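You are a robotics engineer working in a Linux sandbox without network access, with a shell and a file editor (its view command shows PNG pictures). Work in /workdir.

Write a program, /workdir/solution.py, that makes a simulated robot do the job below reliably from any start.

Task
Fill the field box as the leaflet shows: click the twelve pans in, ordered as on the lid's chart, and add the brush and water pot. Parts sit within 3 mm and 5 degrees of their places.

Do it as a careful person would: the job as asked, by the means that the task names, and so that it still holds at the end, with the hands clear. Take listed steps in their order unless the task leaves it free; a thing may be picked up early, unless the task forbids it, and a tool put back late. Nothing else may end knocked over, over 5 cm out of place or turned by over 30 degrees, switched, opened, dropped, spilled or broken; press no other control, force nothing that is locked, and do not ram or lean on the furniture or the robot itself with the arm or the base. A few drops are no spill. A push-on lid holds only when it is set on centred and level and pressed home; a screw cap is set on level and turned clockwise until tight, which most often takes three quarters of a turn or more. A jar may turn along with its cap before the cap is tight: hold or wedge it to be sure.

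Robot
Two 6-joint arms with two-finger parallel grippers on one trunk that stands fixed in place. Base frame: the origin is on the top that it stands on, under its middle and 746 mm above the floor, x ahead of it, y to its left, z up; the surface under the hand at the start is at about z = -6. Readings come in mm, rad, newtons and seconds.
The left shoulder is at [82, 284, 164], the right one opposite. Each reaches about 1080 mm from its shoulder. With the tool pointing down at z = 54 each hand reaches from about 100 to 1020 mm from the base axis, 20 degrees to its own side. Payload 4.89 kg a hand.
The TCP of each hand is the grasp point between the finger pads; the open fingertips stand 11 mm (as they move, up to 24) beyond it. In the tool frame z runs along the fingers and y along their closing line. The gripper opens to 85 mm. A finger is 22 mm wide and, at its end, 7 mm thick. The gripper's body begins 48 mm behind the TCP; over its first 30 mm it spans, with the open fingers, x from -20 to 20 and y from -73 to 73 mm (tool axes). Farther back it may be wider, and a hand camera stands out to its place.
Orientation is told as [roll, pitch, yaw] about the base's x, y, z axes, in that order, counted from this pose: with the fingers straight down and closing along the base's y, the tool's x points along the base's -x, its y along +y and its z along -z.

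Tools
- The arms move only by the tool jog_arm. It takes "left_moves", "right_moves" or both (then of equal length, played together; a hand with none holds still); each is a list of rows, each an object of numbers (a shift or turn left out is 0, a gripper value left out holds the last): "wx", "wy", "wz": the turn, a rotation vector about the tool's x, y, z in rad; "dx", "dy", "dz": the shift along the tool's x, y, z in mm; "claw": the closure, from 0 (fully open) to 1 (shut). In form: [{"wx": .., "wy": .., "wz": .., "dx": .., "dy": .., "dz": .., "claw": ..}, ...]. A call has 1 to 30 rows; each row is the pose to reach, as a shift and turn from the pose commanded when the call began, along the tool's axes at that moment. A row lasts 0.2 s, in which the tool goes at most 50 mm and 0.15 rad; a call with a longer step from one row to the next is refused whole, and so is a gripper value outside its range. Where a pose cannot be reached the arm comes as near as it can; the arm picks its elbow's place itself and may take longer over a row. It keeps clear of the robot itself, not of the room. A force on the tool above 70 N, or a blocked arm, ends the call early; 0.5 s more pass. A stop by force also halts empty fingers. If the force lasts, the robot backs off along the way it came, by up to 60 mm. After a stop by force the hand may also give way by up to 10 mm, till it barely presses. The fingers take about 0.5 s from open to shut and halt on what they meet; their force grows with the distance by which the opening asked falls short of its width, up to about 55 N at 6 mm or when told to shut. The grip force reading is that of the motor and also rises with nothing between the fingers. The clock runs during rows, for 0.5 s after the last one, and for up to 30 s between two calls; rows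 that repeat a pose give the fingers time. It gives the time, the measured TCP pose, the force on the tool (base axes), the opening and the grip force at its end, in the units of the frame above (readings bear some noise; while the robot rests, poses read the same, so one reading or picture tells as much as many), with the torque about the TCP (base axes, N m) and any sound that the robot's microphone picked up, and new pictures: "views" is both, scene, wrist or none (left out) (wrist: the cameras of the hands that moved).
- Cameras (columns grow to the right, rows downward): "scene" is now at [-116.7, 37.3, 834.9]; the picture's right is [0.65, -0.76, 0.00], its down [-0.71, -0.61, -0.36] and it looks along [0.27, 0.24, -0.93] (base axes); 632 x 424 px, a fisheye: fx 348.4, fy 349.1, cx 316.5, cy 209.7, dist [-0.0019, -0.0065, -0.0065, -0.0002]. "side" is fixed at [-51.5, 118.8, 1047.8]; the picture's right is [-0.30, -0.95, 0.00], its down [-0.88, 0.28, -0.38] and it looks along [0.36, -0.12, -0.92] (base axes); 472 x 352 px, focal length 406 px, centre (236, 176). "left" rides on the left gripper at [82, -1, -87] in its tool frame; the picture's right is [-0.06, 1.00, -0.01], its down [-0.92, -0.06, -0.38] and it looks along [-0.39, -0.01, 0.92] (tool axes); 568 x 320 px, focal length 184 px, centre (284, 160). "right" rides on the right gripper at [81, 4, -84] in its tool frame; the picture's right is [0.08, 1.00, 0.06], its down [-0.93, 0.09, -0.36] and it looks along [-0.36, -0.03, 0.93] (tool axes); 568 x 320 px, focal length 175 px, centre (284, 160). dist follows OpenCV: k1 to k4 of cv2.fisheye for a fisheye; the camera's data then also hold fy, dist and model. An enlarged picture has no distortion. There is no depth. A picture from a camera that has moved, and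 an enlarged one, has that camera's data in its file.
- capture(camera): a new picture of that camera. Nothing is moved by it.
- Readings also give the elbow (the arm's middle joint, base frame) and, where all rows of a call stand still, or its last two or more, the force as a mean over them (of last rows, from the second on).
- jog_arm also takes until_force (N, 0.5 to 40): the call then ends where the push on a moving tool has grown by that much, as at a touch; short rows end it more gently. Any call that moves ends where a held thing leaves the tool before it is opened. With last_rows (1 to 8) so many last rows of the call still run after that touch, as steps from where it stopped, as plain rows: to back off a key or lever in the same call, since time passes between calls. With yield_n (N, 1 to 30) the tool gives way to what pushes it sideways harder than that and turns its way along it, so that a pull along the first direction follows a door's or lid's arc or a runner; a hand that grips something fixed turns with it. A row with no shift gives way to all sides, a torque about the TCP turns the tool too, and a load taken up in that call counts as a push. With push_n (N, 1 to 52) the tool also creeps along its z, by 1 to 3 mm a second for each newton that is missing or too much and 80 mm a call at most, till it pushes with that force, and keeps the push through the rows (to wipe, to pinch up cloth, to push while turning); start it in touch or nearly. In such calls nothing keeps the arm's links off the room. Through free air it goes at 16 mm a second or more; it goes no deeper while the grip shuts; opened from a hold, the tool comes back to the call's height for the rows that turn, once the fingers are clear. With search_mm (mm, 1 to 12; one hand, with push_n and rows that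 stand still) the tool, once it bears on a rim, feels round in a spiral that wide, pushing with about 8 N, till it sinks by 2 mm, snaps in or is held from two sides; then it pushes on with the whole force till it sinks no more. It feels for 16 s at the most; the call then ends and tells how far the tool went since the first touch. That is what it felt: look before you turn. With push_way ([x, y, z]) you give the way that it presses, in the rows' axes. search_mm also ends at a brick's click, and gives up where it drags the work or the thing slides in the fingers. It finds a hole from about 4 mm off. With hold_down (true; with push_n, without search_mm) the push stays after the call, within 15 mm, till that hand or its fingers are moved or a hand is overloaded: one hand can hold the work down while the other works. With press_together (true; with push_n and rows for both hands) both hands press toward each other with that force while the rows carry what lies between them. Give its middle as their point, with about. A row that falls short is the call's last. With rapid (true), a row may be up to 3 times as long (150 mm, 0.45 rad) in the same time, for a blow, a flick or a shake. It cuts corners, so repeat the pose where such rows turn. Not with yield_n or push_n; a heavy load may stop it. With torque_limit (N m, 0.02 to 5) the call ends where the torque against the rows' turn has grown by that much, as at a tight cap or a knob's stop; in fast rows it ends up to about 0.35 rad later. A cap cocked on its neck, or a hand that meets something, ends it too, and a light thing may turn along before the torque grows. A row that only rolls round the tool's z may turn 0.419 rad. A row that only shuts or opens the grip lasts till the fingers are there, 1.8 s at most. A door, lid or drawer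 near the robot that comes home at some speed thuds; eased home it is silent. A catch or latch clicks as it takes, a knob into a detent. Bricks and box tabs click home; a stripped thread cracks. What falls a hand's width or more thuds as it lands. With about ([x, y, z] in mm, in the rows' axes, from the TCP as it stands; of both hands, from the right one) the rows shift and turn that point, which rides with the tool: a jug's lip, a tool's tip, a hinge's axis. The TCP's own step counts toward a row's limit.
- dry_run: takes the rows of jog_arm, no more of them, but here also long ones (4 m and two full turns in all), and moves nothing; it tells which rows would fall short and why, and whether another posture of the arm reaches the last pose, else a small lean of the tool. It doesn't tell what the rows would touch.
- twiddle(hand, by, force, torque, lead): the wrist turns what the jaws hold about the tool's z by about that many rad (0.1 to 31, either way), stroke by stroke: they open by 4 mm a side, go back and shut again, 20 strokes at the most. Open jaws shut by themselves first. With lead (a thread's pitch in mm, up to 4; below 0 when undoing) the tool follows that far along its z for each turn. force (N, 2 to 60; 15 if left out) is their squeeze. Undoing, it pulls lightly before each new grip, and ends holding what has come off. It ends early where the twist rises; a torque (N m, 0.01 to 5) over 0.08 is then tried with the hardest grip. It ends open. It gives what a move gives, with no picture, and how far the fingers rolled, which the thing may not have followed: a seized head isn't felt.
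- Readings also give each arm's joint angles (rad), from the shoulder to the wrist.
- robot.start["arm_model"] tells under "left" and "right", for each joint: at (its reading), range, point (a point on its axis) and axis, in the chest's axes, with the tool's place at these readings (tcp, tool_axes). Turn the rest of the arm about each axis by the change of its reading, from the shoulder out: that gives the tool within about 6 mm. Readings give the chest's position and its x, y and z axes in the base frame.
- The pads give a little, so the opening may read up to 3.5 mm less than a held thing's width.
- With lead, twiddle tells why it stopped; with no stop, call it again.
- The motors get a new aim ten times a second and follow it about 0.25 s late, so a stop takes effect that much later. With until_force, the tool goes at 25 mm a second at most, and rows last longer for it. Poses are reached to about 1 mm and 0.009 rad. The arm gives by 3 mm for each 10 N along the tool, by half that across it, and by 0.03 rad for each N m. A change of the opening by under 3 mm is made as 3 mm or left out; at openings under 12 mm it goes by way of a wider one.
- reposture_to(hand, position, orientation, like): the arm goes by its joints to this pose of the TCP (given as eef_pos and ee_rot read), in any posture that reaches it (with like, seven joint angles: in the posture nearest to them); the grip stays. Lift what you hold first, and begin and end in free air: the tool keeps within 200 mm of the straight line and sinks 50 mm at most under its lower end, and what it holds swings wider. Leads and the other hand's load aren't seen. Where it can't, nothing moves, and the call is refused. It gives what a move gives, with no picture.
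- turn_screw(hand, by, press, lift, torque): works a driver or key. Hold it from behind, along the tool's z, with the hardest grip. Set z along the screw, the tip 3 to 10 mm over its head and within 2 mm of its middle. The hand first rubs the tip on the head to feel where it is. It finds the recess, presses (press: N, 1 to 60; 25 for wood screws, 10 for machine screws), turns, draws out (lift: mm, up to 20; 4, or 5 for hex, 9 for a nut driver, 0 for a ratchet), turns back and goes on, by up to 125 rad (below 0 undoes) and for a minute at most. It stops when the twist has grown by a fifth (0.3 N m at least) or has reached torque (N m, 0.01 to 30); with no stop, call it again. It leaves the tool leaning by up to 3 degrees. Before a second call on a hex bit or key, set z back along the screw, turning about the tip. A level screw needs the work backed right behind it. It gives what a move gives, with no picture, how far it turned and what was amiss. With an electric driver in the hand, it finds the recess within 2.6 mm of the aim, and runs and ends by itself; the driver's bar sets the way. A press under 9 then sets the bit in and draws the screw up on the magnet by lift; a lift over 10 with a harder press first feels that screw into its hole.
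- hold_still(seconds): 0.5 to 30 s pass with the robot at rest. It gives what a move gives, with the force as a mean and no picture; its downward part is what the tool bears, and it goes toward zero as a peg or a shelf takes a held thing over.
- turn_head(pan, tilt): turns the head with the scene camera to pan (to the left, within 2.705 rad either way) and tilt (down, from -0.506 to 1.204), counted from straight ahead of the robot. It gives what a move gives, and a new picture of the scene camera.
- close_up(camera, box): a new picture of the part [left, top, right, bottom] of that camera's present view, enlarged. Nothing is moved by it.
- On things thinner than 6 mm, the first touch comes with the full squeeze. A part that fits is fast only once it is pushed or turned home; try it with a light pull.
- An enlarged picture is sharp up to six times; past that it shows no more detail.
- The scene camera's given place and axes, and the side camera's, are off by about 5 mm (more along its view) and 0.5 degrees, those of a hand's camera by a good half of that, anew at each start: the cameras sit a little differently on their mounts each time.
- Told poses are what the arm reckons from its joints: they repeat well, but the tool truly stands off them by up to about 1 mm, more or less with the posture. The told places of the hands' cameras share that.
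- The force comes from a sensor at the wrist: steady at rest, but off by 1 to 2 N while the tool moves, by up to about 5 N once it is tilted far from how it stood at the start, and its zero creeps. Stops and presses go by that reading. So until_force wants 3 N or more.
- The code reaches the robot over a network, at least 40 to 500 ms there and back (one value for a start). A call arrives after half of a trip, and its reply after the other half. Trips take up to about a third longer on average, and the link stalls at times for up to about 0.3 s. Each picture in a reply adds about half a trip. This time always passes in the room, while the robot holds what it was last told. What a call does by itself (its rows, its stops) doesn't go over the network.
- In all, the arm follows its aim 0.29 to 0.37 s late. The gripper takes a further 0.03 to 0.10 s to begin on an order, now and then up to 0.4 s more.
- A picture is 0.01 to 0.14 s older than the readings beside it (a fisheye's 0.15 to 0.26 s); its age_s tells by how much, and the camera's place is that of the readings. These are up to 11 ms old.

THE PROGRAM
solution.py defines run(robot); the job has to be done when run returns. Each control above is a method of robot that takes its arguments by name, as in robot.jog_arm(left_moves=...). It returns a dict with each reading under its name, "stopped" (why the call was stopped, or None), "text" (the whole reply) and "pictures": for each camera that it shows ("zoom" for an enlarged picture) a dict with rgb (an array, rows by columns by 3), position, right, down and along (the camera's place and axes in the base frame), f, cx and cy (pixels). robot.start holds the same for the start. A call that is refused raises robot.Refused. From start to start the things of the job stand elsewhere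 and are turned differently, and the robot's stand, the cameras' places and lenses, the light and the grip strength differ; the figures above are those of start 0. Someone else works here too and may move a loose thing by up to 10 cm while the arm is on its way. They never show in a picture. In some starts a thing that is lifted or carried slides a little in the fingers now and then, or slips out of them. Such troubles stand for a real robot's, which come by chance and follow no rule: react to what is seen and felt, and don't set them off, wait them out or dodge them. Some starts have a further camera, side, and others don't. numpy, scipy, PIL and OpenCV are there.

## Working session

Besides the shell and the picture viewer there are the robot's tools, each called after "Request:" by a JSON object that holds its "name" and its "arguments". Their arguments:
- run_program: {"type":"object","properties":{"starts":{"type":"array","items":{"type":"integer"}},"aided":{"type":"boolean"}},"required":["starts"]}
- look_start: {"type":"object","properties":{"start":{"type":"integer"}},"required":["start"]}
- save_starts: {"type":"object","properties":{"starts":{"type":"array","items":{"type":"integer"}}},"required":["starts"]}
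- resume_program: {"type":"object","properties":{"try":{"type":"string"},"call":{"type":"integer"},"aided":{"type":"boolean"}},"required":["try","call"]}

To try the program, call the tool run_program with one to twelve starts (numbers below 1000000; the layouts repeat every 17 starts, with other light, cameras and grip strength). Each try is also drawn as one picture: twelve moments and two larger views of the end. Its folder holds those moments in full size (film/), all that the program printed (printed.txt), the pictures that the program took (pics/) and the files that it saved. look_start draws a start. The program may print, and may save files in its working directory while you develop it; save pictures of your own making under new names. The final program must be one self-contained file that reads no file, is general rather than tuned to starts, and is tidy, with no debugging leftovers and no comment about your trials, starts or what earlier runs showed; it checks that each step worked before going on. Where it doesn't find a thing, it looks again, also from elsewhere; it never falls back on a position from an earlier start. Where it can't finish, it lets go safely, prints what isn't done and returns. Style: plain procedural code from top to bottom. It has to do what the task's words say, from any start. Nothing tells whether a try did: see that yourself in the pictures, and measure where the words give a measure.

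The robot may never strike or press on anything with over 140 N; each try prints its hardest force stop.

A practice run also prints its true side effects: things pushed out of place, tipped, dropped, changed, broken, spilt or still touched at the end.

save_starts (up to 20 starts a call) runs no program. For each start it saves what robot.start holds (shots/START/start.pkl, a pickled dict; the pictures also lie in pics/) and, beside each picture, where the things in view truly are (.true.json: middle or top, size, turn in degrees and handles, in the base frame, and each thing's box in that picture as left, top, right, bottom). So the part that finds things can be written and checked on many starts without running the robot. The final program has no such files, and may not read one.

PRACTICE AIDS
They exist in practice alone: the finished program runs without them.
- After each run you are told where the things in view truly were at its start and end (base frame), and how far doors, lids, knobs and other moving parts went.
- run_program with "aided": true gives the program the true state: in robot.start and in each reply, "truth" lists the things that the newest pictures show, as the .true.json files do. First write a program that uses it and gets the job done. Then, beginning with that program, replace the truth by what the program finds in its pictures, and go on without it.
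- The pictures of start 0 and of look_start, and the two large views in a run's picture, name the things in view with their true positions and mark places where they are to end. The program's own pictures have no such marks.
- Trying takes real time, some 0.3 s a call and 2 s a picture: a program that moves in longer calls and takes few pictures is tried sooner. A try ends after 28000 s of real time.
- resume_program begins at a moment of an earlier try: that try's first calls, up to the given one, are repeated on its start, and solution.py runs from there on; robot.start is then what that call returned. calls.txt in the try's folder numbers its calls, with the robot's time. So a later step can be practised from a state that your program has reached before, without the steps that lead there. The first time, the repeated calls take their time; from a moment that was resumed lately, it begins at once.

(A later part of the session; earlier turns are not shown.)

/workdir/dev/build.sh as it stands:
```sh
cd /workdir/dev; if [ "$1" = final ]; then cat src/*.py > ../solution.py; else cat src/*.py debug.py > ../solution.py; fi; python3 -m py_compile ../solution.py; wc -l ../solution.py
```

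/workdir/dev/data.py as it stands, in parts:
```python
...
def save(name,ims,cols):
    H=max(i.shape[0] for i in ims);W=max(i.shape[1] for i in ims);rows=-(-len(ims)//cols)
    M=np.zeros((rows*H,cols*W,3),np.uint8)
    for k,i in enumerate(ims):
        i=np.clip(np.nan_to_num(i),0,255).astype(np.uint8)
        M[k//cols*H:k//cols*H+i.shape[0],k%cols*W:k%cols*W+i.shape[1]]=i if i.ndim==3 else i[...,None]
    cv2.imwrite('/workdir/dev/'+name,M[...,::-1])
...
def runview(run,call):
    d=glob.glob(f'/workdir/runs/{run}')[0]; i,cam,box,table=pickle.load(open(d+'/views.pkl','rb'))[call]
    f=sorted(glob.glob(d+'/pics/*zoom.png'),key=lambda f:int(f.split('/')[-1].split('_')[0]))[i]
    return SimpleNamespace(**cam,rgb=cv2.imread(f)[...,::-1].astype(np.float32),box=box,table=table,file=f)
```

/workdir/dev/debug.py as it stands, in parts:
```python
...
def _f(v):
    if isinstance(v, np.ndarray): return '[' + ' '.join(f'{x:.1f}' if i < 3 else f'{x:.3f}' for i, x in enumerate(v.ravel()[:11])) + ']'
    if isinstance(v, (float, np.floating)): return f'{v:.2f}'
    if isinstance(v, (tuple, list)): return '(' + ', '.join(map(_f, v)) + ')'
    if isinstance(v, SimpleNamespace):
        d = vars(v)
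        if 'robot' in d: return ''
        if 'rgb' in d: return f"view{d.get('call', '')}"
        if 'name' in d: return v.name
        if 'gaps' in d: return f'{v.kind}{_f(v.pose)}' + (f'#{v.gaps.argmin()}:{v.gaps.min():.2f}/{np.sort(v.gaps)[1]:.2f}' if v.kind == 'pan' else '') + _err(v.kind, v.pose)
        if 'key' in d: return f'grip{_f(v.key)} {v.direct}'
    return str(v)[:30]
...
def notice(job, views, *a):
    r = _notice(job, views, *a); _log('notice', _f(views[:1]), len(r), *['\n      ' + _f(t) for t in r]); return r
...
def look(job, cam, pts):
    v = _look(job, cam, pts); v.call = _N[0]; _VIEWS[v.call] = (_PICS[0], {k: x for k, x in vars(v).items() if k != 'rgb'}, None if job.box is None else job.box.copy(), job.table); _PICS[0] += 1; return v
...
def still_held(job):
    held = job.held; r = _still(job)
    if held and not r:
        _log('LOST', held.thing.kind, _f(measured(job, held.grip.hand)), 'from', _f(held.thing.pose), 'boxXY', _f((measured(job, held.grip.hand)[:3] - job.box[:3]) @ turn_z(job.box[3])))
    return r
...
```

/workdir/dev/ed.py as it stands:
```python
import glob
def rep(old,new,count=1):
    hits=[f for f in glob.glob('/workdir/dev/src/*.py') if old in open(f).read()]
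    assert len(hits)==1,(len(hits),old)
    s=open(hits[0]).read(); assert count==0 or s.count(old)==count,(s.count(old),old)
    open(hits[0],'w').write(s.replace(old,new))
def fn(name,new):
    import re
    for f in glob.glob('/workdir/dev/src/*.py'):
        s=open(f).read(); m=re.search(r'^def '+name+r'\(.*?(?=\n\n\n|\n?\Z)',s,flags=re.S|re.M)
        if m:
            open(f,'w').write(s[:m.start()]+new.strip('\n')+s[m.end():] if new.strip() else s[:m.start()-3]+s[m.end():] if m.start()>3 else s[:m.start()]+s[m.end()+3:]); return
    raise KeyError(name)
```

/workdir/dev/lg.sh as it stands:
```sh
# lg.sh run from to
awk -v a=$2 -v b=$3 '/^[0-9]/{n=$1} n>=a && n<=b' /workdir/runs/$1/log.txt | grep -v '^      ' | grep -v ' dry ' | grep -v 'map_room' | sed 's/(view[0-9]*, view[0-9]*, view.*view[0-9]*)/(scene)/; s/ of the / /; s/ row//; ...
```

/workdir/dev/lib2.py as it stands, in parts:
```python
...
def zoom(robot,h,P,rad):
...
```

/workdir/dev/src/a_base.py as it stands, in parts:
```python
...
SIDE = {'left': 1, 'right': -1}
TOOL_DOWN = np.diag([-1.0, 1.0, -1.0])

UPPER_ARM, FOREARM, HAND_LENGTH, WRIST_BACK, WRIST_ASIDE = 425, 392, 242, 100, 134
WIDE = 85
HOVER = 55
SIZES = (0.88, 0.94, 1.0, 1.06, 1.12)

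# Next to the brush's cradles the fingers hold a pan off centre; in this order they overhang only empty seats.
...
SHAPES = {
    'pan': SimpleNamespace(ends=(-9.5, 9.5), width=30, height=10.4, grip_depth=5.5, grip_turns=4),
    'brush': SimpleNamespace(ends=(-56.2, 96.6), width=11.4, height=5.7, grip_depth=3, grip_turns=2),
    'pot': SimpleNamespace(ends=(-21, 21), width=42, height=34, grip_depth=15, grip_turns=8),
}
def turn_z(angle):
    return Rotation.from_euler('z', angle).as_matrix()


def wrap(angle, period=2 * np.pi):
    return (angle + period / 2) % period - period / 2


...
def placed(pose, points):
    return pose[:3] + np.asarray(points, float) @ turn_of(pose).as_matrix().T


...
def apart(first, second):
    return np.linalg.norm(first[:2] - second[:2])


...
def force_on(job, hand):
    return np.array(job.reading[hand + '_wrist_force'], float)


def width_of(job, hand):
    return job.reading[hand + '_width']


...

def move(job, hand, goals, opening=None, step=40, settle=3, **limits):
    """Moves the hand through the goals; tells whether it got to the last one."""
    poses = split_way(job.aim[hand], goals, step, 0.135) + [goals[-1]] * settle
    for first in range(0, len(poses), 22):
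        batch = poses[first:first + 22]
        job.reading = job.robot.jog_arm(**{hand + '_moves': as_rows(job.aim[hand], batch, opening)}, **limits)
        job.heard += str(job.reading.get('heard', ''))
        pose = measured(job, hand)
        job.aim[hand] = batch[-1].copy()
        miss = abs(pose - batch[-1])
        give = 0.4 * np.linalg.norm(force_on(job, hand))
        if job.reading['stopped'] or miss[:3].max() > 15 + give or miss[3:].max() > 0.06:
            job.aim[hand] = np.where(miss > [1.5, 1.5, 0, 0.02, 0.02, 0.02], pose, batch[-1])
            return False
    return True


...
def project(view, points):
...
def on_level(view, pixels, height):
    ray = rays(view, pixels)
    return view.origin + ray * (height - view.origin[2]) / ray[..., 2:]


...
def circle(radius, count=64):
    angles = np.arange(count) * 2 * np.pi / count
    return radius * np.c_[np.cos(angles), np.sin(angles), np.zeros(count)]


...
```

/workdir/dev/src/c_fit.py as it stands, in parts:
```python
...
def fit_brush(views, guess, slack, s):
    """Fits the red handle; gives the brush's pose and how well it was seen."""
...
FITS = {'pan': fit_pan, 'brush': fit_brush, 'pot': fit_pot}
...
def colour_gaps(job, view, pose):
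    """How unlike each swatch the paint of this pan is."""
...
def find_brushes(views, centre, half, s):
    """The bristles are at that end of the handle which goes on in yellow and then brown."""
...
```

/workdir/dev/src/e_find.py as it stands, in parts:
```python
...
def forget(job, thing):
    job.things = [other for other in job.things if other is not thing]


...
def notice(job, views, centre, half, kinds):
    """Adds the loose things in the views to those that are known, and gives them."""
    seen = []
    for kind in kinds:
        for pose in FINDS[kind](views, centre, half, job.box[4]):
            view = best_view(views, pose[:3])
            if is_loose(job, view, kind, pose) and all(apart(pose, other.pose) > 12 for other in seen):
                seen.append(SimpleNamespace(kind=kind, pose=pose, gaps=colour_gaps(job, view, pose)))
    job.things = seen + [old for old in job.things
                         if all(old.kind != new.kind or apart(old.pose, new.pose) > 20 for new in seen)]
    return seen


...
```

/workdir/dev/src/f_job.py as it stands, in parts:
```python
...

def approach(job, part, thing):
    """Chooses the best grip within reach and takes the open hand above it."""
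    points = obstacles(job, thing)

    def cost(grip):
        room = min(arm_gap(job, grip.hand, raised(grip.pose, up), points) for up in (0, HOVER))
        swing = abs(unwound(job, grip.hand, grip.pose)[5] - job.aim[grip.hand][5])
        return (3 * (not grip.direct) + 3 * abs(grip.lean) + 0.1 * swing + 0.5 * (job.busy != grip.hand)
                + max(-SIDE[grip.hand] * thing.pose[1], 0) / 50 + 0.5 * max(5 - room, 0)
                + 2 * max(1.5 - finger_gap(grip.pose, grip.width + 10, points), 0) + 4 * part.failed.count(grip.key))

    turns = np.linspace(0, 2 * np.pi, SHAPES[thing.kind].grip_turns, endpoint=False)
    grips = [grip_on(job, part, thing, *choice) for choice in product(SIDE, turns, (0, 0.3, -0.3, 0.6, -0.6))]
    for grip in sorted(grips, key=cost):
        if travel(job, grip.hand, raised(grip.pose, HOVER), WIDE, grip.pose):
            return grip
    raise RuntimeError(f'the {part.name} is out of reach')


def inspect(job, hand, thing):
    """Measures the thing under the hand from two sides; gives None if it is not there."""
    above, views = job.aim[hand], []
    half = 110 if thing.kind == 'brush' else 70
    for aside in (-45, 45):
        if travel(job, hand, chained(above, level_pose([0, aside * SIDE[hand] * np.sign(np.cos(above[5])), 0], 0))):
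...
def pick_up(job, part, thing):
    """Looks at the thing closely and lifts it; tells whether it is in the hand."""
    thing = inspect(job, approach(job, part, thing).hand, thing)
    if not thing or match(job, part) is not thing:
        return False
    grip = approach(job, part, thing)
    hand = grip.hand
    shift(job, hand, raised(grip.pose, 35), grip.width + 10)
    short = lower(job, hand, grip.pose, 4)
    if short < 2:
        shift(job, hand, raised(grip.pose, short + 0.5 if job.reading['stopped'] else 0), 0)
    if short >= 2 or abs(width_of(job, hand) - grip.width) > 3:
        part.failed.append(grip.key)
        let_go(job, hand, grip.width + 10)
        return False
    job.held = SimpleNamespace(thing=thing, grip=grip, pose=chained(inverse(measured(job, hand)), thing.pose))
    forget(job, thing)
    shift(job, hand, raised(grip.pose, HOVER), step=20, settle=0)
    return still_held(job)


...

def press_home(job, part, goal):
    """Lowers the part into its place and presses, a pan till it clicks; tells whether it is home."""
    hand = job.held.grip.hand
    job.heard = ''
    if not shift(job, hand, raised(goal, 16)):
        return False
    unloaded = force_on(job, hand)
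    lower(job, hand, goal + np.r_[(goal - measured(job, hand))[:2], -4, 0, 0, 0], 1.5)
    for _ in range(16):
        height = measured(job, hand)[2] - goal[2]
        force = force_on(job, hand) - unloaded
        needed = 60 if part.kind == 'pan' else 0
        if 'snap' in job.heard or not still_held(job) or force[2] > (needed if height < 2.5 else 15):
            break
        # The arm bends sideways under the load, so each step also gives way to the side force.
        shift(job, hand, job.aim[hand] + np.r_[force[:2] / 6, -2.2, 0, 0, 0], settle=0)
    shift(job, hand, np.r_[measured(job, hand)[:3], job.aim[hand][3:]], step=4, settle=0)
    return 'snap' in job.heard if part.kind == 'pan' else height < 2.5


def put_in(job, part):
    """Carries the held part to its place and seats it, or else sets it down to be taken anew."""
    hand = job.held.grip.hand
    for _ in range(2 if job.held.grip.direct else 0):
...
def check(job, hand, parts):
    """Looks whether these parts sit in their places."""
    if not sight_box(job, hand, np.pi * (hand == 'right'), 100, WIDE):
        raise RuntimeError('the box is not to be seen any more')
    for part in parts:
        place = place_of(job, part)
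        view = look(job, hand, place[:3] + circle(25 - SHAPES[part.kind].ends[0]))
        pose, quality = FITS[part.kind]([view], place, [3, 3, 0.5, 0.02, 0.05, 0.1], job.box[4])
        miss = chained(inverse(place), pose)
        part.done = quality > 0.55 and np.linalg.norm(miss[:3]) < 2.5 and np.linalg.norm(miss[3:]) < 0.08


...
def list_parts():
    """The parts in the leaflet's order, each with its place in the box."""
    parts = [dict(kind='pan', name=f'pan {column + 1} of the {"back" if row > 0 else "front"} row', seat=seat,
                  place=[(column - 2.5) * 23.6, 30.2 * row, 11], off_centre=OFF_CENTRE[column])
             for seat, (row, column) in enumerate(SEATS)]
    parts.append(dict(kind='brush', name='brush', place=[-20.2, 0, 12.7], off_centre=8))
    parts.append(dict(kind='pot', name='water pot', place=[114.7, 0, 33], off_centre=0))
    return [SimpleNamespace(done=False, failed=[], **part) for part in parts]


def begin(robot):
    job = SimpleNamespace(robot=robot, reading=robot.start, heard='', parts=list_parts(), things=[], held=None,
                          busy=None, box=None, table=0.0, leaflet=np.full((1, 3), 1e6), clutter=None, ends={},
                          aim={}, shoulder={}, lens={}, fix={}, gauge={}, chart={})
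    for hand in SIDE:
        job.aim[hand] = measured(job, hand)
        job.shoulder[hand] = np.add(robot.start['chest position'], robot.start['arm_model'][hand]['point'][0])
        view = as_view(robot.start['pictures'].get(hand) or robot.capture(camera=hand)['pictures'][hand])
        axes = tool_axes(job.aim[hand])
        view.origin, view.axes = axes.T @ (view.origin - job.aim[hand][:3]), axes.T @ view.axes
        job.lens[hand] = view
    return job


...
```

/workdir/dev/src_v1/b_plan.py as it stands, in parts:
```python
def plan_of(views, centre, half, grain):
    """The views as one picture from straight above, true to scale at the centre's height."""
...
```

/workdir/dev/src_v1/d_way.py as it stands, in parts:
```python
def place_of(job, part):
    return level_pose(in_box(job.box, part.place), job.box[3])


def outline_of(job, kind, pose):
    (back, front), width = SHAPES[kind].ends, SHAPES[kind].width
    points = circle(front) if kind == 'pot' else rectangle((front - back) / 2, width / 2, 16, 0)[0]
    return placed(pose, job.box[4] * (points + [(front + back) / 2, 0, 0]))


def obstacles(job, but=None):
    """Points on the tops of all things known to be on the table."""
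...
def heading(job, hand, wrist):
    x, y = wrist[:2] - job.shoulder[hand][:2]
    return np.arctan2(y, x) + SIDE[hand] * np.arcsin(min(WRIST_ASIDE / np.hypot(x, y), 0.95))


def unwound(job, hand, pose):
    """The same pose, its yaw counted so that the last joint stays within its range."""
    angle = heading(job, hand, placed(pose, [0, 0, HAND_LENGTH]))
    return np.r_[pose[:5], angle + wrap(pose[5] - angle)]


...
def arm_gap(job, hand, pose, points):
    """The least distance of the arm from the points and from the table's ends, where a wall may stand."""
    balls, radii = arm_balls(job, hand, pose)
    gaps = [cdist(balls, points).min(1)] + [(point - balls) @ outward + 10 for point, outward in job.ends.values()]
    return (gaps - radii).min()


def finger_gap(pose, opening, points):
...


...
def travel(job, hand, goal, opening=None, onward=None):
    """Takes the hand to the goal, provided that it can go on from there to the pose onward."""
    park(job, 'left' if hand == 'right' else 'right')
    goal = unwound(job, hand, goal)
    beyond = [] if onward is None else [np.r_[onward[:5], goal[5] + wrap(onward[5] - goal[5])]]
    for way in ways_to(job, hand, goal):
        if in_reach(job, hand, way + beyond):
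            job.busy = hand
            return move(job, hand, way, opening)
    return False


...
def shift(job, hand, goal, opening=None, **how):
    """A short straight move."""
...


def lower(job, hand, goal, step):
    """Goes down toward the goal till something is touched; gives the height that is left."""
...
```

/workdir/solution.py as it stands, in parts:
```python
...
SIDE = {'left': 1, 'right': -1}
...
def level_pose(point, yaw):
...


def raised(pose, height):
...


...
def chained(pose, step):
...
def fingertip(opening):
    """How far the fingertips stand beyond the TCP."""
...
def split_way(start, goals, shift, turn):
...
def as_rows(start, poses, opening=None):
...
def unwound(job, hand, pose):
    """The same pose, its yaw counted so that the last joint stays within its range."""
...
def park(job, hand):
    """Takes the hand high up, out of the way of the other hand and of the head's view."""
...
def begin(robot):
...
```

Request:
{"name": "resume_program", "arguments": {"try": "019_start2", "call": 315}}

```text
start 2: the program ran to its end; ended at 473 s after 2 calls; force stops 0; side effects: field tray1 is still touched; field cobalt is still touched; picture: runs/021_start2/film.png
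truly, at the start (base frame, mm): field box middle [299.0, -109.0, 5.0], turned -90.0 degrees; travel brush middle [331.0, 266.0, 14.0], turned 145.0 degrees; steel water pot middle [71.0, -109.0, 12.0], turned -59.0 degrees; primrose paint pan middle [471.0, -218.0, 1.0], turned -1.0 degrees; marigold paint pan middle [372.0, 165.0, 6.0], turned 79.0 degrees; vermilion paint pan middle [355.0, -292.0, 7.0], turned 12.0 degrees; magenta paint pan middle [303.0, -267.0, 7.0], turned 42.0 degrees; violet paint pan middle [124.0, -48.0, 1.0], turned -88.0 degrees; cobalt paint pan middle [226.0, -433.0, 7.0], turned -8.0 degrees; turquoise paint pan middle [331.0, 308.0, 1.0], turned -63.0 degrees; leaf green paint pan middle [388.0, 102.0, 6.0], turned -37.0 degrees; buff paint pan middle [327.0, -355.0, 7.0], turned 3.0 degrees; sepia paint pan middle [470.0, 51.0, 1.0], turned 74.0 degrees; slate paint pan middle [367.0, -334.0, 7.0], turned 38.0 degrees; lamp black paint pan middle [160.0, 80.0, 1.0], turned -119.0 degrees; field box leaflet middle [623.0, -77.0, 128.0], turned -85.0 degrees
truly, at the end (base frame, mm): field box middle [295.0, -58.0, 5.0], turned -95.0 degrees; travel brush middle [331.0, 266.0, 14.0], turned 145.0 degrees; steel water pot middle [71.0, -109.0, 12.0], turned -59.0 degrees; primrose paint pan middle [331.0, 19.0, 7.0], turned 85.0 degrees; marigold paint pan middle [329.0, -3.0, 7.0], turned -95.0 degrees; vermilion paint pan middle [327.0, -26.0, 7.0], turned 85.0 degrees; magenta paint pan middle [325.0, -48.0, 7.0], turned 85.0 degrees; violet paint pan middle [322.0, -70.0, 7.0], turned -95.0 degrees; cobalt paint pan middle [228.0, -434.0, 7.0], turned -6.0 degrees; turquoise paint pan middle [331.0, 308.0, 1.0], turned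 -63.0 degrees; leaf green paint pan middle [388.0, 102.0, 6.0], turned -37.0 degrees; buff paint pan middle [342.0, -369.0, 7.0], turned -5.0 degrees; sepia paint pan middle [470.0, 51.0, 1.0], turned 74.0 degrees; slate paint pan middle [385.0, -355.0, 7.0], turned 30.0 degrees; lamp black paint pan middle [160.0, 80.0, 1.0], turned -119.0 degrees; water pot tray middle [316.0, -357.0, 3.0], turned -95.0 degrees
truly, parts that move: field box lid turns from 0 (shut) to 180 (open) degrees: 180 at the start, 180 to 180 on the way, 180 at the end
time: 472.0
left_eef_pos: [470.7, 279.7, 449.7]
left_ee_rot: [0.004, 0.002, 0.002]
left_wrist_force: [0.0, -0.4, -0.3]
left_mean force: [0.13, -0.43, -0.22]
left_ft_torque: [0.06, 0.01, 0.01]
left_width: 84.7
left_grasp_force: 0.0
left_joint angles: [0.017, -0.15, 0.0, 1.442, 1.29, 1.574, 0.019]
left_elbow: [-4.0, 414.0, 584.1]
right_eef_pos: [233.2, -436.3, 31.9]
right_ee_rot: [0.002, 0.293, -0.122]
right_wrist_force: [-0.5, 0.3, 3.7]
right_mean force: [-0.52, 0.22, 3.63]
right_ft_torque: [-0.05, -0.08, 0.02]
right_width: 31.9
right_grasp_force: 30.4
right_joint angles: [-0.686, -0.466, 0.0, 2.745, 2.032, 1.724, -0.543]
right_elbow: [-83.2, -294.0, 543.9]
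right joints allow a turn about the tool's z of: [0.175, -2.443]
chest position: [0.2, -0.2, 163.8]
chest axes: [[1.0, 0.0, 0.0], [0.0, 1.0, 0.0], [0.0, 0.0, 1.0]]
head pan, tilt: [-0.002, 1.15]
```

```bash
cd /workdir; ls runs/021_start2/pics; python3 - <<'E'
import cv2,glob,numpy as np
fs=sorted(glob.glob('/workdir/runs/021_start2/pics/*zoom.png'))+sorted(glob.glob('/workdir/runs/021_start2/pics/*scene.png'))[-1:]
ims=[cv2.imread(f) for f in fs]; H=max(i.shape[0] for i in ims)
cv2.imwrite('/workdir/dev/a.png',np.hstack([np.pad(i,((0,H-i.shape[0]),(0,0),(0,0))) for i in ims]))
E
grep -n 'buff\|slate' runs/019_start2/log.txt | head -5 | cut -c1-150; sh dev/lg.sh 019_start2 56 180 | grep -v 'fit\|notice' | cut -c1-120 | head -60
```

```text
358_zoom.json
358_zoom.png
359_scene.json
359_scene.png
53:      pan[367.0 -332.8 8.1 0.000 0.000 0.658]#10:0.03/0.30 ERR slate  [0.0 1.2 -3.9] -0 tilt 0 
54:      pan[326.9 -353.4 8.2 0.000 0.000 0.044]#9:0.04/0.25 ERR buff p [-0.1 1.6 -3.7] -0 tilt 0 
136:      pan[369.3 -336.1 10.1 0.000 0.000 0.659]#10:0.02/0.29 ERR slate  [-0.7 -0.1 -1.9] -0 tilt 0
141:196 pick_up  pan 3 of the back row pan[356.6 -292.2 9.5 0.000 0.000 0.197]#3:0.06/0.20 ERR slate  [-13.4 44.8 -2.4] -27 tilt 0 -> True  
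56 follow_box (view56) 0 (0.88, 0.94, 1.00, 1.06, 1.12) -> True [298.1 -29.8 0.0 -1.659 0.940] 
56 sight_box left 3.14 100 85 -> view56 [298.2 -31.4 0.0 -1.656 0.954] 
59 jog left [301.8, -22.4, 24.6] [0.2, -0.4, 1.4] 0.0 touch
59 lower left [301.2 -22.1 10.2 0 0 1.481] 2 -> 14.42 
63 follow_box (view63) 0 (0.88, 0.94, 1.00, 1.06, 1.12) -> True [300.2 -31.4 0.0 -1.656 0.940] 
63 sight_box left 3.14 100 85 -> view63 [298.6 -30.9 0.0 -1.656 0.955] 
63 calibrate left -> True [300.2 -33.4 1.1 -1.661 0.946][-1.3 -0.3 0.3 0.007 -0.003 0.003] (3.3s)
68 follow_box (view68) 0 (0.88, 0.94, 1.00, 1.06, 1.12) -> True [300.2 -37.4 1.1 -1.626 0.940] 
68 sight_box right 1.57 230 85 -> view68 [300.5 -37.1 1.1 -1.662 0.962] 
71 follow_box (view71) 0 (0.88, 0.94, 1.00, 1.06, 1.12) -> True [294.5 -35.1 1.1 -1.662 1.000] 
71 sight_box right 0 100 85 -> view71 [296.1 -35.0 1.1 -1.662 0.975] 
75 follow_box (view75) 0 (0.88, 0.94, 1.00, 1.06, 1.12) -> True [302.1 -29.0 1.1 -1.662 1.000] 
75 sight_box right 3.14 100 85 -> view75 [302.3 -30.8 1.1 -1.662 0.974] 
78 jog right [300.2, -21.8, 24.3] [0.0, -0.1, 1.1] 0.0 touch
78 lower right [300.4 -21.7 14.4 0 0 1.472] 2 -> 9.95 
82 follow_box (view82) 0 (0.88, 0.94, 1.00, 1.06, 1.12) -> True [300.3 -28.8 1.1 -1.662 1.000] 
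82 sight_box right 3.14 100 85 -> view82 [302.3 -30.6 1.1 -1.662 0.974] 
82 calibrate right -> True [299.2 -33.0 0.8 -1.669 0.947][1.7 -2.3 4.8 0.004 0.002 0.009] (3.2s)
92 follow_box (scene) -> True [299.2 -31.0 0.8 -1.669 0.947] 
92 > fill_in pan 1 back
94 approach grip(right, 0.00, 0) True 
99 inspect pan[471.0 -218.4 5.7 0 0 -0.028]#0:0.17/0.24 ERR primro [0.0 -0.4 -0.2] -1 tilt 0 
101 approach grip(right, 0.00, 0) True 
103 lower right [475.0 -218.5 24.4 0 0 -0.028] 4 -> 0.08 
105 pick_up pan 1 back pan[466.4 -216.0 8.2 0 0 -0.018]#0:0.11/0.26 ERR primro [-4.6 3.0 -51.7] -0 tilt 0 -> True 
108 sight_box right 3.14 79.34 -> view108 [299.0 -32.6 0.8 -1.669 0.947] 
109 measure_held -> True [-4.4 -0.1 -18.1 -0.001 0.014 -0.007] 
111 jog right [332.7, 24.2, 45.4] [-0.1, 0.0, 0.9] 28.3 
112 jog right [333.6, 24.4, 31.8] [-0.5, -0.2, 1.4] 28.3 touch
112 lower right [333.9 24.4 25.4 0.001 -0.014 1.479] 1.50 -> 6.42 
113 jog right [333.6, 24.5, 31.5] [-1.1, -0.8, 6.0] 28.3 
114 jog right [333.2, 24.2, 30.2] [-1.6, -0.7, 9.3] 28.3 SNAP 
115 jog right [333.2, 24.2, 30.2] [-0.6, -0.2, 4.2] 28.3 
115 press_home pan 1 back [333.3 24.3 29.4 0.001 -0.014 1.479] -> True 
117 put_in pan 1 back -> True 
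120 sight_box right 3.14 100 85 -> view120 [299.3 -32.9 0.8 -1.670 0.947] 
121 check right (pan 1 back) -> None [True_] 
121 fill_in pan 1 back -> None 
121 > fill_in pan 2 back
126 approach grip(left, 0.00, 0) True 
131 inspect pan[373.1 164.6 10.9 0 0 1.383]#1:0.12/0.26 ERR marigo [1.1 -0.4 0.0] 0 tilt 0 
133 approach grip(left, 0.00, 0) True 
135 lower left [373.8 168.5 29.7 0 0 1.383] 4 -> -0.09 
137 pick_up pan 2 back pan[373.7 163.4 8.0 0 0 1.371]#1:0.11/0.27 ERR marigo [0.7 -1.6 -57.9] -0 tilt 0 -> True 
141 sight_box left -0.00 79.17 -> view141 [299.8 -33.2 1.1 -1.661 0.946] 
142 measure_held -> True [-4.3 -0.6 -17.6 0.005 -0.010 0.002] 
144 jog left [332.1, -7.5, 44.5] [0.3, -0.3, 0.0] 28.3 
145 jog left [332.0, -7.1, 30.9] [-0.3, 0.5, 0.6] 28.3 touch
145 lower left [330.9 -6.4 25.1 -0.005 0.010 -1.663] 1.50 -> 5.82 
146 jog left [332.1, -7.2, 30.6] [-0.8, 0.8, 5.1] 28.3 
147 jog left [331.7, -6.7, 29.7] [-1.9, 2.6, 8.5] 28.3 SNAP 
148 jog left [331.9, -6.7, 29.7] [-2.7, 0.5, 1.2] 28.3 
148 press_home pan 2 back [331.5 -7.0 29.1 -0.005 0.010 -1.663] -> True 
150 put_in pan 2 back -> True 
153 sight_box left 0.00 100 85 -> view153 [300.3 -33.6 1.1 -1.666 0.946] 
154 check left (pan 2 back) -> None [True_] 
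154 fill_in pan 2 back -> None 
154 > fill_in pan 4 back
158 approach grip(right, 0.00, 0) True 
163 inspect pan[303.3 -267.0 12.1 0 0 0.727]#2:0.05/0.30 ERR magent [0.3 0.0 0.2] -0 tilt 0 
```

View /workdir/dev/a.png

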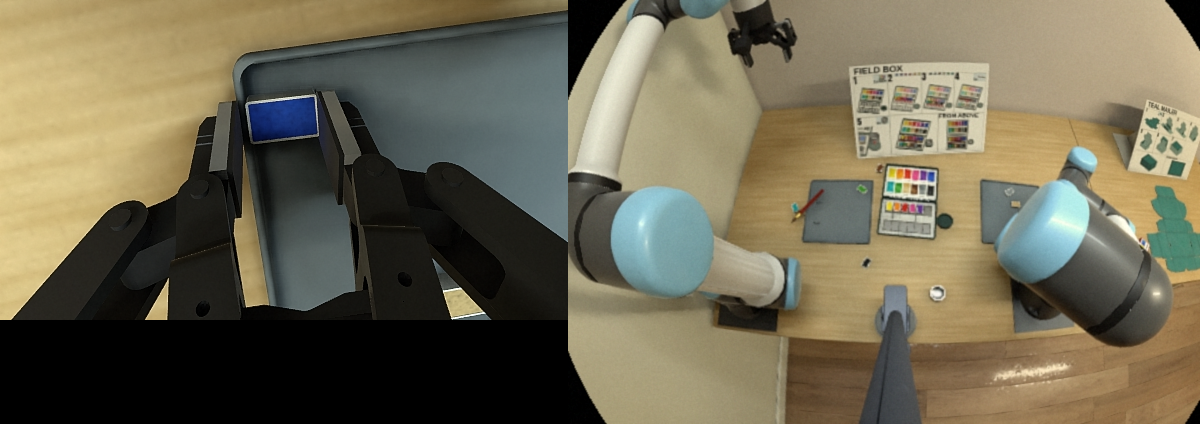

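```bash
cd /workdir; sed -n 121,142p runs/019_start2/log.txt | cut -c1-200; python3 - <<'E'
import cv2,glob,numpy as np
fs=sorted(glob.glob('/workdir/runs/019_start2/film/*.png')); print([f.split('/')[-1] for f in fs])
E
grep -E '^(15[5-9]|16[0-9]|18[4-9]|19[0-6]) ' runs/019_start2/calls.txt | tr '\n' ';'
```

```text
173 measure_held  -> True [-3.8 -0.2 -20.6 -0.004 0.010 0.004] 
175    jog right [325.0, -44.3, 47.6] [-0.8, -0.3, 1.1] 28.3  
176    jog right [326.0, -44.2, 32.7] [-1.0, -0.8, -0.9] 28.3 SNAP touch
176 lower  right [329.3 -43.1 27.9 0.004 -0.010 1.464] 1.50 -> 4.79  
177    jog right [327.4, -44.7, 35.3] [0.4, 0.3, 1.1] 0.0  STOP stopped in row 1 (right hand): the held thing left the tool; the commanded pose is now the measured one
177 press_home  pan 4 of the back row [327.2 -43.7 31.9 0.004 -0.010 1.464] -> True  
179 put_in  pan 4 of the back row -> True  
182 sight_box  right 3.14 100 85 -> view182 [299.0 -33.2 0.8 -1.674 0.947] 
183    fit pan (view183) moved [0.1 -0.1 0.3 0.010 0.009 -0.001] q 1.00  ERR magent [0.3 -0.3 -0.3] 0 tilt 0
183 check  right (pan 4 of the back row) -> None [True_] 
183 fill_in  pan 4 of the back row -> None  
183 > fill_in  pan 3 of the back row
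185 approach  pan 3 of the back row pan[356.6 -292.2 9.5 0.000 0.000 0.197]#3:0.06/0.20 ERR vermil [-1.4 2.8 -2.4] -1 tilt 0 -> grip(right, 1.57, 0) False  
190 notice (view190) 2 
      pan[357.3 -293.3 9.5 0.000 0.000 0.195]#3:0.08/0.18 ERR vermil [-0.7 1.7 -2.4] -1 tilt 0 
      pan[369.3 -336.1 10.1 0.000 0.000 0.659]#10:0.02/0.29 ERR slate  [-0.7 -0.1 -1.9] -0 tilt 0
190    fit pan (view188, view190) moved [0.1 -1.0 1.9 -0.001 0.003 -0.001] q 1.00  ERR vermil [-0.4 0.7 -0.5] -1 tilt 0
190 inspect  right pan[356.6 -292.2 9.5 0.000 0.000 0.197]#3:0.06/0.20 ERR vermil [-1.4 2.8 -2.4] -1 tilt 0 -> pan[357.6 -294.3 11.4 0.000 0.000 0.194]#3:0.08/0.18 ERR vermil [-0.4 0.7 -0.5] -1 tilt 0
192 approach  pan 3 of the back row pan[357.6 -294.3 11.4 0.000 0.000 0.194]#3:0.08/0.18 ERR vermil [-0.4 0.7 -0.5] -1 tilt 0 -> grip(right, 0.00, 0) True  
194 lower  right [357.6 -294.3 30.2 0.000 0.000 0.194] 4 -> -0.29  
196 pick_up  pan 3 of the back row pan[356.6 -292.2 9.5 0.000 0.000 0.197]#3:0.06/0.20 ERR slate  [-13.4 44.8 -2.4] -27 tilt 0 -> True  
199 sight_box  right 3.15 78.87 -> view199 [299.0 -33.0 0.8 -1.674 0.947] 
['00_0s.png', '01_39s.png', '02_92s.png', '03_139s.png', '04_198s.png', '05_279s.png', '06_430s.png', '07_585s.png', '08_725s.png', '09_850s.png', '10_1049s.png', '11_1220s.png']
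155 264.7 s dry_run;156 269.6 s jog_arm;157 269.9 s dry_run;158 274.1 s jog_arm;159 274.4 s dry_run;160 276.6 s jog_arm;161 276.9 s close_up;162 278.9 s jog_arm;163 279.2 s close_up;164 279.8 s dry_run;165 281.8 s jog_arm;166 283.5 s jog_arm;167 286.4 s jog_arm;168 288.7 s jog_arm;169 290.2 s jog_arm;184 309.3 s dry_run;185 312.6 s jog_arm;186 312.9 s dry_run;187 315.3 s jog_arm;188 315.5 s close_up;189 317.5 s jog_arm;190 317.8 s close_up;191 318.3 s dry_run;192 322.6 s jog_arm;193 324.3 s jog_arm;194 327.5 s jog_arm;195 329.4 s jog_arm;196 330.9 s jog_arm;
```

```bash
cd /workdir; cat > dev/e6.py <<'E'

def run(robot):
    job=begin(robot); job.box=np.array([244.1,139.6,-2.2,-1.485,1.03]); job.table=-8.4; job.busy='left'
    print(job.shoulder)
    park(job,'left')
    pose=np.array([134.4,327,12.5,0,0.12,-0.05])
    for hand in SIDE:
      for along in (8,48,68):
        for turn in (0,np.pi):
          out=[]
          for roll in (0,-.4,.4):
           for lean in (0,.35,.7):
            tips=chained(chained(pose,np.array([along,0,-3,roll,lean,0])),level_pose([0,0,0],turn)); g=chained(tips,level_pose([0,0,fingertip(11)],0))
            g=unwound(job,hand,g)
            t=robot.dry_run(**{hand+'_moves':as_rows(job.aim[hand],split_way(job.aim[hand],[np.r_[300,SIDE[hand]*250,200,g[3:]],raised(g,55),g],400,1.2))})['text']
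            out.append('ok' if 'fall short' not in t else 'body' if 'body' in t else 'other' if 'other arm' in t else 'joint' if 'joint' in t[:100] else 'pose')
           out.append('|')
          print(hand,along,round(turn),*out)
    print(t)
E
cat dev/src/*.py dev/e6.py > solution.py
```

```text
(no output)
```

Request:
{"name": "resume_program", "arguments": {"try": "019_start5", "call": 741}}

```text
start 5: the program ran to its end; ended at 1053 s after 113 calls; force stops 0; side effects: none; picture: runs/022_start5/film.png
truly, at the start (base frame, mm): field box middle [247.0, 109.0, 2.0], turned -86.0 degrees; travel brush middle [155.0, 326.0, 10.0], turned -3.0 degrees; steel water pot middle [322.0, -317.0, 10.0], turned -136.0 degrees; primrose paint pan middle [358.0, -139.0, 4.0], turned 58.0 degrees; marigold paint pan middle [301.0, -81.0, 4.0], turned -98.0 degrees; vermilion paint pan middle [289.0, -168.0, 4.0], turned 92.0 degrees; magenta paint pan middle [274.0, 382.0, 4.0], turned 141.0 degrees; violet paint pan middle [261.0, 516.0, -3.0], turned -37.0 degrees; cobalt paint pan middle [330.0, 321.0, 4.0], turned -73.0 degrees; turquoise paint pan middle [76.0, 95.0, -3.0], turned -55.0 degrees; leaf green paint pan middle [237.0, -81.0, 4.0], turned 57.0 degrees; buff paint pan middle [446.0, -90.0, -3.0], turned 9.0 degrees; sepia paint pan middle [113.0, 149.0, -3.0], turned -24.0 degrees; slate paint pan middle [354.0, -51.0, 4.0], turned -63.0 degrees; lamp black paint pan middle [97.0, 240.0, -3.0], turned 117.0 degrees; field box leaflet middle [575.0, 125.0, 125.0], turned -81.0 degrees
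truly, at the end (base frame, mm): field box middle [246.0, 113.0, 2.0], turned -85.0 degrees; travel brush middle [155.0, 326.0, 10.0], turned -3.0 degrees; steel water pot middle [322.0, -317.0, 10.0], turned -136.0 degrees; primrose paint pan middle [270.0, 203.0, 4.0], turned 95.0 degrees; marigold paint pan middle [272.0, 178.0, 4.0], turned -85.0 degrees; vermilion paint pan middle [274.0, 154.0, 5.0], turned -85.0 degrees; magenta paint pan middle [276.0, 130.0, 4.0], turned -86.0 degrees; violet paint pan middle [278.0, 106.0, 4.0], turned -85.0 degrees; cobalt paint pan middle [280.0, 81.0, 4.0], turned 95.0 degrees; turquoise paint pan middle [208.0, 197.0, 4.0], turned -86.0 degrees; leaf green paint pan middle [210.0, 173.0, 4.0], turned 95.0 degrees; buff paint pan middle [212.0, 149.0, 4.0], turned 95.0 degrees; sepia paint pan middle [214.0, 125.0, 4.0], turned 95.0 degrees; slate paint pan middle [216.0, 101.0, 4.0], turned -85.0 degrees; lamp black paint pan middle [218.0, 76.0, 4.0], turned 95.0 degrees; field box leaflet middle [575.0, 125.0, 125.0], turned -81.0 degrees
truly, parts that move: field box lid turns from 0 (shut) to 180 (open) degrees: 180 at the start, 180 to 180 on the way, 180 at the end
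{'left': array([ 60. , 419.8, 164. ]), 'right': array([  60. , -420.2,  164. ])}
left 8 0 body body ok | body body body | body ok ok |
left 8 3 joint joint joint | body body body | body ok ok |
left 48 0 body body ok | body body ok | body ok ok |
left 48 3 joint joint joint | body body ok | ok ok ok |
left 68 0 body ok ok | body body ok | ok ok ok |
left 68 3 joint joint joint | body body ok | ok ok ok |
right 8 0 other other ok | other other body | other other ok |
right 8 3 other body ok | other body body | joint joint joint |
right 48 0 other ok ok | other ok joint | other ok ok |
right 48 3 ok ok ok | body ok joint | joint joint joint |
right 68 0 other ok ok | other ok joint | other ok ok |
right 68 3 ok ok ok | ok ok joint | joint joint joint |
right hand would fall short: row 3, 4 (row 3: joint 6 at its end (1 is at the shoulder); short by 24.0 mm and 0.262 rad; another posture of the arm reaches the last pose)
```

```bash
cd /workdir/dev; cat > /tmp/p2.py <<'E'
import sys,glob,re; sys.path.insert(0,'/workdir/dev')
from ed import *
fn('measured','''
def near_yaw(pose, yaw):
    return np.r_[pose[:5], yaw + wrap(pose[5] - yaw)]


def read_pose(job, hand):
    return np.r_[job.reading[hand + '_eef_pos'], job.reading[hand + '_ee_rot']]
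''')
fn('move','''
def move(job, hand, goals, opening=None, step=40, settle=3, **limits):
    """Moves the hand through the goals; tells whether it got to the last one."""
    start = job.pose[hand]
    poses = split_way(start, goals, step, 0.135) + [goals[-1]] * settle
    for first in range(0, len(poses), 22):
        batch = poses[first:first + 22]
        job.reading = job.robot.jog_arm(**{hand + '_moves': as_rows(start, batch, opening)}, **limits)
        job.heard += str(job.reading.get('heard', ''))
        start = batch[-1]
        job.pose[hand] = near_yaw(read_pose(job, hand), start[5])
        miss = abs(job.pose[hand] - start)
        if job.reading['stopped'] or miss[:3].max() > 15 or miss[3:].max() > 0.06:
            return False
    return True
''')
for f in glob.glob('/workdir/dev/src/*.py')+['/workdir/dev/debug.py']:
    s=open(f).read(); s=s.replace('job.aim[','job.pose[').replace('aim={}','pose={}'); s=re.sub(r'measured\(job, ([\w.]+)\)',r'job.pose[\1]',s); open(f,'w').write(s)
fn('unwound','''
def unwound(job, hand, pose):
    """The same pose, its yaw counted so that the last joint stays within its range."""
    return near_yaw(pose, heading(job, hand, placed(pose, [0, 0, HAND_LENGTH])))
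''')
rep("[np.r_[onward[:5], goal[5] + wrap(onward[5] - goal[5])]]","[near_yaw(onward, goal[5])]")
rep("[np.r_[goal[:5], job.pose[hand][5] + wrap(goal[5] - job.pose[hand][5])]]","[near_yaw(goal, job.pose[hand][5])]")
fn('press_home','''
def press_home(job, part, goal):
    """Lowers the part into its place and presses, a pan till it clicks; tells whether it is home."""
    hand = job.held.grip.hand
    job.heard = ''
    if not shift(job, hand, raised(goal, 16)):
        return False
    unloaded = force_on(job, hand)
    lower(job, hand, raised(goal, -4), 1.5)
    aim = job.pose[hand][:3]
    for _ in range(16):
        sunk = job.pose[hand][2] - goal[2] < 3.5
        force = force_on(job, hand) - unloaded
        enough = 15 if not sunk else 60 if part.kind == 'pan' else 0
        if 'snap' in job.heard or not still_held(job) or force[2] > enough:
            break
        # The arm bends sideways under the load, so each step also gives way to the side force.
        step = np.r_[force[:2] / 6, -2.2]
        shift(job, hand, job.pose[hand] + level_pose(step, 0), settle=0)
        aim = job.pose[hand][:3] if job.reading['stopped'] else aim + step
    shift(job, hand, job.pose[hand] + level_pose(job.pose[hand][:3] - aim, 0), step=4, settle=0)
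    return 'snap' in job.heard if part.kind == 'pan' else sunk
''')
rep('''grip_turns=4),''','''turns=4, slides=(0, 5, -5)),''')
rep('''grip_turns=2),''','''turns=2, slides=(0, 45, -45)),''')
rep('''grip_turns=8),''','''turns=8, slides=(0,)),''')
rep("HOVER = 55\n","HOVER = 55\nTRAY_RIM = 14\n")
fn('grip_on','''
def grip_on(job, part, thing, hand, turn, lean, slide):
    """One way to take the thing. It is direct if the thing can go into the box as it is then held."""
    shape, s = SHAPES[thing.kind], job.box[4]
    crosswise = thing.kind == 'pan' and abs(np.sin(turn)) > 0.5
    width = s * (np.ptp(shape.ends) if crosswise else shape.width)
    direct = not (crosswise or lean or slide)
    along = part.off_centre * (SIDE[hand] if thing.kind == 'pan' else np.cos(turn)) if direct else slide - 13 * lean
    depth = shape.grip_depth * s - 9 * abs(lean)
    tips = chained(chained(thing.pose, level_pose([0, 0, 0], turn)), np.array([along, 0, -depth, 0, lean, 0]))
    pose = chained(tips, level_pose([0, 0, fingertip(width)], 0))
    return SimpleNamespace(hand=hand, pose=pose, width=width, direct=direct, lean=lean, slide=slide)
''')
fn('approach','''
def approach(job, part, thing):
    """Chooses the best grip within reach and takes the open hand above it."""
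    points = obstacles(job, thing)

    def cost(grip):
        arm_room = min(arm_gap(job, grip.hand, raised(grip.pose, up), points) for up in (0, HOVER))
        finger_room = finger_gap(grip.pose, grip.width + 10, np.vstack([points, thing.rims]))
        swing = abs(unwound(job, grip.hand, grip.pose)[5] - job.pose[grip.hand][5])
        misses = [np.cos(grip.pose[5] - pose[5]) ** 2 + np.allclose(grip.pose[3:], pose[3:], atol=0.15)
                  for pose in job.missed if apart(pose, grip.pose) < 25]
        return (3 * (not grip.direct) + 3 * abs(grip.lean) + (grip.slide != 0) + 0.1 * swing
                + 0.5 * (job.busy != grip.hand) + np.clip(-SIDE[grip.hand] * thing.pose[1] / 50, 0, 6)
                + 0.5 * max(5 - arm_room, 0) + 2 * max(1.5 - finger_room, 0) + 6 * (finger_room < -1)
                + 2 * sum(misses))

    shape = SHAPES[thing.kind]
    turns = np.linspace(0, 2 * np.pi, shape.turns, endpoint=False)
    grips = [grip_on(job, part, thing, *choice) for choice in product(SIDE, turns, LEANS, shape.slides)]
    for grip in sorted(grips, key=cost):
        if travel(job, grip.hand, raised(grip.pose, HOVER), WIDE, grip.pose):
            return grip
    raise RuntimeError(f'the {part.name} is out of reach')
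''')
rep("SIZES = (","LEANS = (0, 0.35, -0.35, 0.7, -0.7)\nSIZES = (")
fn('inspect','''
def rims_near(job, view, thing, half):
    """Points on the trays' rims round the thing. A tray's outline is its foot from outside, its rim from inside."""
    known = np.vstack([obstacles(job) - [0, 0, down] for down in (0, 5, 10)])
    rims = []
    for height, side in ((job.table, -1), (job.table + TRAY_RIM, 1)):
        plan = plan_of([view], np.r_[thing.pose[:2], height], (half, half), 1.0)
        warmth = cv2.GaussianBlur(np.log((plan.rgb[..., 0] + 8) / (plan.rgb[..., 2] + 8)), (0, 0), 1)
        slope = np.stack([*np.gradient(warmth)[::-1], 0 * warmth], -1)
        steep = np.linalg.norm(slope, axis=-1)
        edge = plan.seen & (steep > 0.09) & (side * (slope * (plan.points - view.origin)).sum(-1) > 0)
        points, outward = plan.points[edge], slope[edge] / steep[edge][:, None]
        new = (cdist(points, on_level(view, project(view, known), height)).min(1) > 4) & ~over_box(job, points)
        rims += [points[new], points[new] - 4 * outward[new]]
    return np.vstack(rims) * [1, 1, 0] + [0, 0, job.table + TRAY_RIM]


def inspect(job, hand, thing):
    """Measures the thing under the hand from two sides; gives None if it is not there."""
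    above, views = job.pose[hand], []
    half = 110 if thing.kind == 'brush' else 70
    for aside in (-45, 45):
        if travel(job, hand, chained(above, level_pose([0, aside * SIDE[hand] * np.sign(np.cos(above[5])), 0], 0))):
            views.append(look(job, hand, thing.pose[:3] + circle(half)))
            break
    shift(job, hand, above)
    views.append(look(job, hand, thing.pose[:3] + circle(half)))
    forget(job, thing)
    seen = notice(job, views[-1:], np.r_[thing.pose[:2], job.table], (half, half), [thing.kind])
    found = min(seen, key=lambda other: apart(other.pose, thing.pose), default=None)
    if not found or apart(found.pose, thing.pose) > 30:
        return None
    sight = views[-1].origin - found.pose[:3]
    slack = [5, 5, 10, 0.3 * (thing.kind == 'pan'), 0.3, 0.2]
    fits = [FITS[found.kind](views, found.pose + level_pose(sight * up / sight[2], 0), slack, job.box[4])
            for up in (0, 8, 16)]
    found.pose, quality = max(fits, key=lambda fit: fit[1])
    if quality < 0.55:
        forget(job, found)
        return None
    if found.kind == 'pan' and np.hypot(*found.pose[3:5]) < 0.13:
        found.pose[3:5] = 0
    found.rims = rims_near(job, views[-1], found, half - 25)
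    return found
''')
rep("SimpleNamespace(kind=kind, pose=pose, gaps=colour_gaps(job, view, pose))","SimpleNamespace(kind=kind, pose=pose, gaps=colour_gaps(job, view, pose), rims=NOWHERE)")
rep("leaflet=np.full((1, 3), 1e6)","leaflet=NOWHERE, missed=[]")
rep("TOOL_DOWN = np.diag([-1.0, 1.0, -1.0])\n","TOOL_DOWN = np.diag([-1.0, 1.0, -1.0])\nNOWHERE = np.full((1, 3), 1e6)\n")
rep("done=False, failed=[], ","done=False, ")
rep("part.failed.append(grip.key)","job.missed.append(grip.pose)")
rep("if short >= 2 or abs(width_of(job, hand) - grip.width) > 3:","if short >= 2 or not -3.5 < width_of(job, hand) - grip.width < 2:")
rep('''def outline_of(''','''def over_box(job, points):
    x, y, _ = ((points - job.box[:3]) @ turn_z(job.box[3]) / job.box[4]).T
    return (abs(x) < 87) & (abs(y - 64) < 126)


def outline_of(''')
rep('''        place = place_of(job, part)
        view''','''        place = place_of(job, part)
        if part.kind == 'pot':
            travel(job, hand, job.pose[hand] + level_pose(place[:3] - job.box[:3], 0))
        view''')
s=open('/workdir/dev/debug.py').read()
s=s.replace("if 'key' in d: return f'grip{_f(v.key)} {v.direct}'","if 'slide' in d: return f'grip {v.hand} w{v.width:.0f} yaw {v.pose[5]:.2f} lean {v.lean} slide {v.slide} {v.direct}'")
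open('/workdir/dev/debug.py','w').write(s)
E
python3 /tmp/p2.py && sh build.sh && cat > t6.py <<'E'
from data import *
ims=[]
for run,c,pose in (('019_start2',298,[228,-434.3,11.6,0,0,3.01]),('019_start2',711,[228.5,-434.3,11.6,0,0,3.05]),('019_start2',1242,[229.8,-431.4,11.7,0,0,3.06]),('019_start4',508,[278.8,171.8,16.4,0,0,1.592]),('019_start2',190,[357.6,-294.3,11.4,0,0,.194]),('019_start3',621,[137,281,16,0,0,5.864])):
    v=runview(run,c); k='brush' if c==621 else 'pan'; th=SimpleNamespace(kind=k,pose=np.array(pose,float))
    job=SimpleNamespace(box=v.box,table=v.table,leaflet=NOWHERE,things=[th],parts=[])
    R=rims_near(job,v,th,85 if c==621 else 45); im=v.rgb.astype(np.uint8).copy()
    for p in project(v,R).astype(int): cv2.circle(im,tuple(map(int,p)),0,(255,0,255))
    ims.append(im)
save('a.png',ims,3)
for a,b in ((619,621),(650,652)):
    V=[runview('019_start3',a),runview('019_start3',b)]; s=V[0].box[4]
    for g in find_brushes(V[1:],np.array([128,285,V[0].table]),(110,110),s):
        sight=V[1].origin-g[:3]
        for up in (0,8,16): print(g,*fit_brush(V,g+level_pose(sight*up/sight[2],0),[5,5,10,0,.3,.2],s))
E
python3 t6.py
```

```text
1211 ../solution.py
[127.53 286.16   4.38   0.     0.     5.86] [135.7  282.18  13.18   0.    -0.     5.88] 0.425
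[127.53 286.16   4.38   0.     0.     5.86] [135.89 282.05  13.27   0.    -0.01   5.88] 0.45
[127.53 286.16   4.38   0.     0.     5.86] [136.01 282.03  13.39   0.    -0.01   5.88] 0.475
[128.48 285.74   4.38   0.     0.     5.86] [136.9  281.45  13.29   0.    -0.03   5.88] 0.425
[128.48 285.74   4.38   0.     0.     5.86] [137.04 281.45  13.42   0.    -0.03   5.88] 0.4375
[128.48 285.74   4.38   0.     0.     5.86] [137.08 281.42  13.47   0.    -0.04   5.88] 0.425
```

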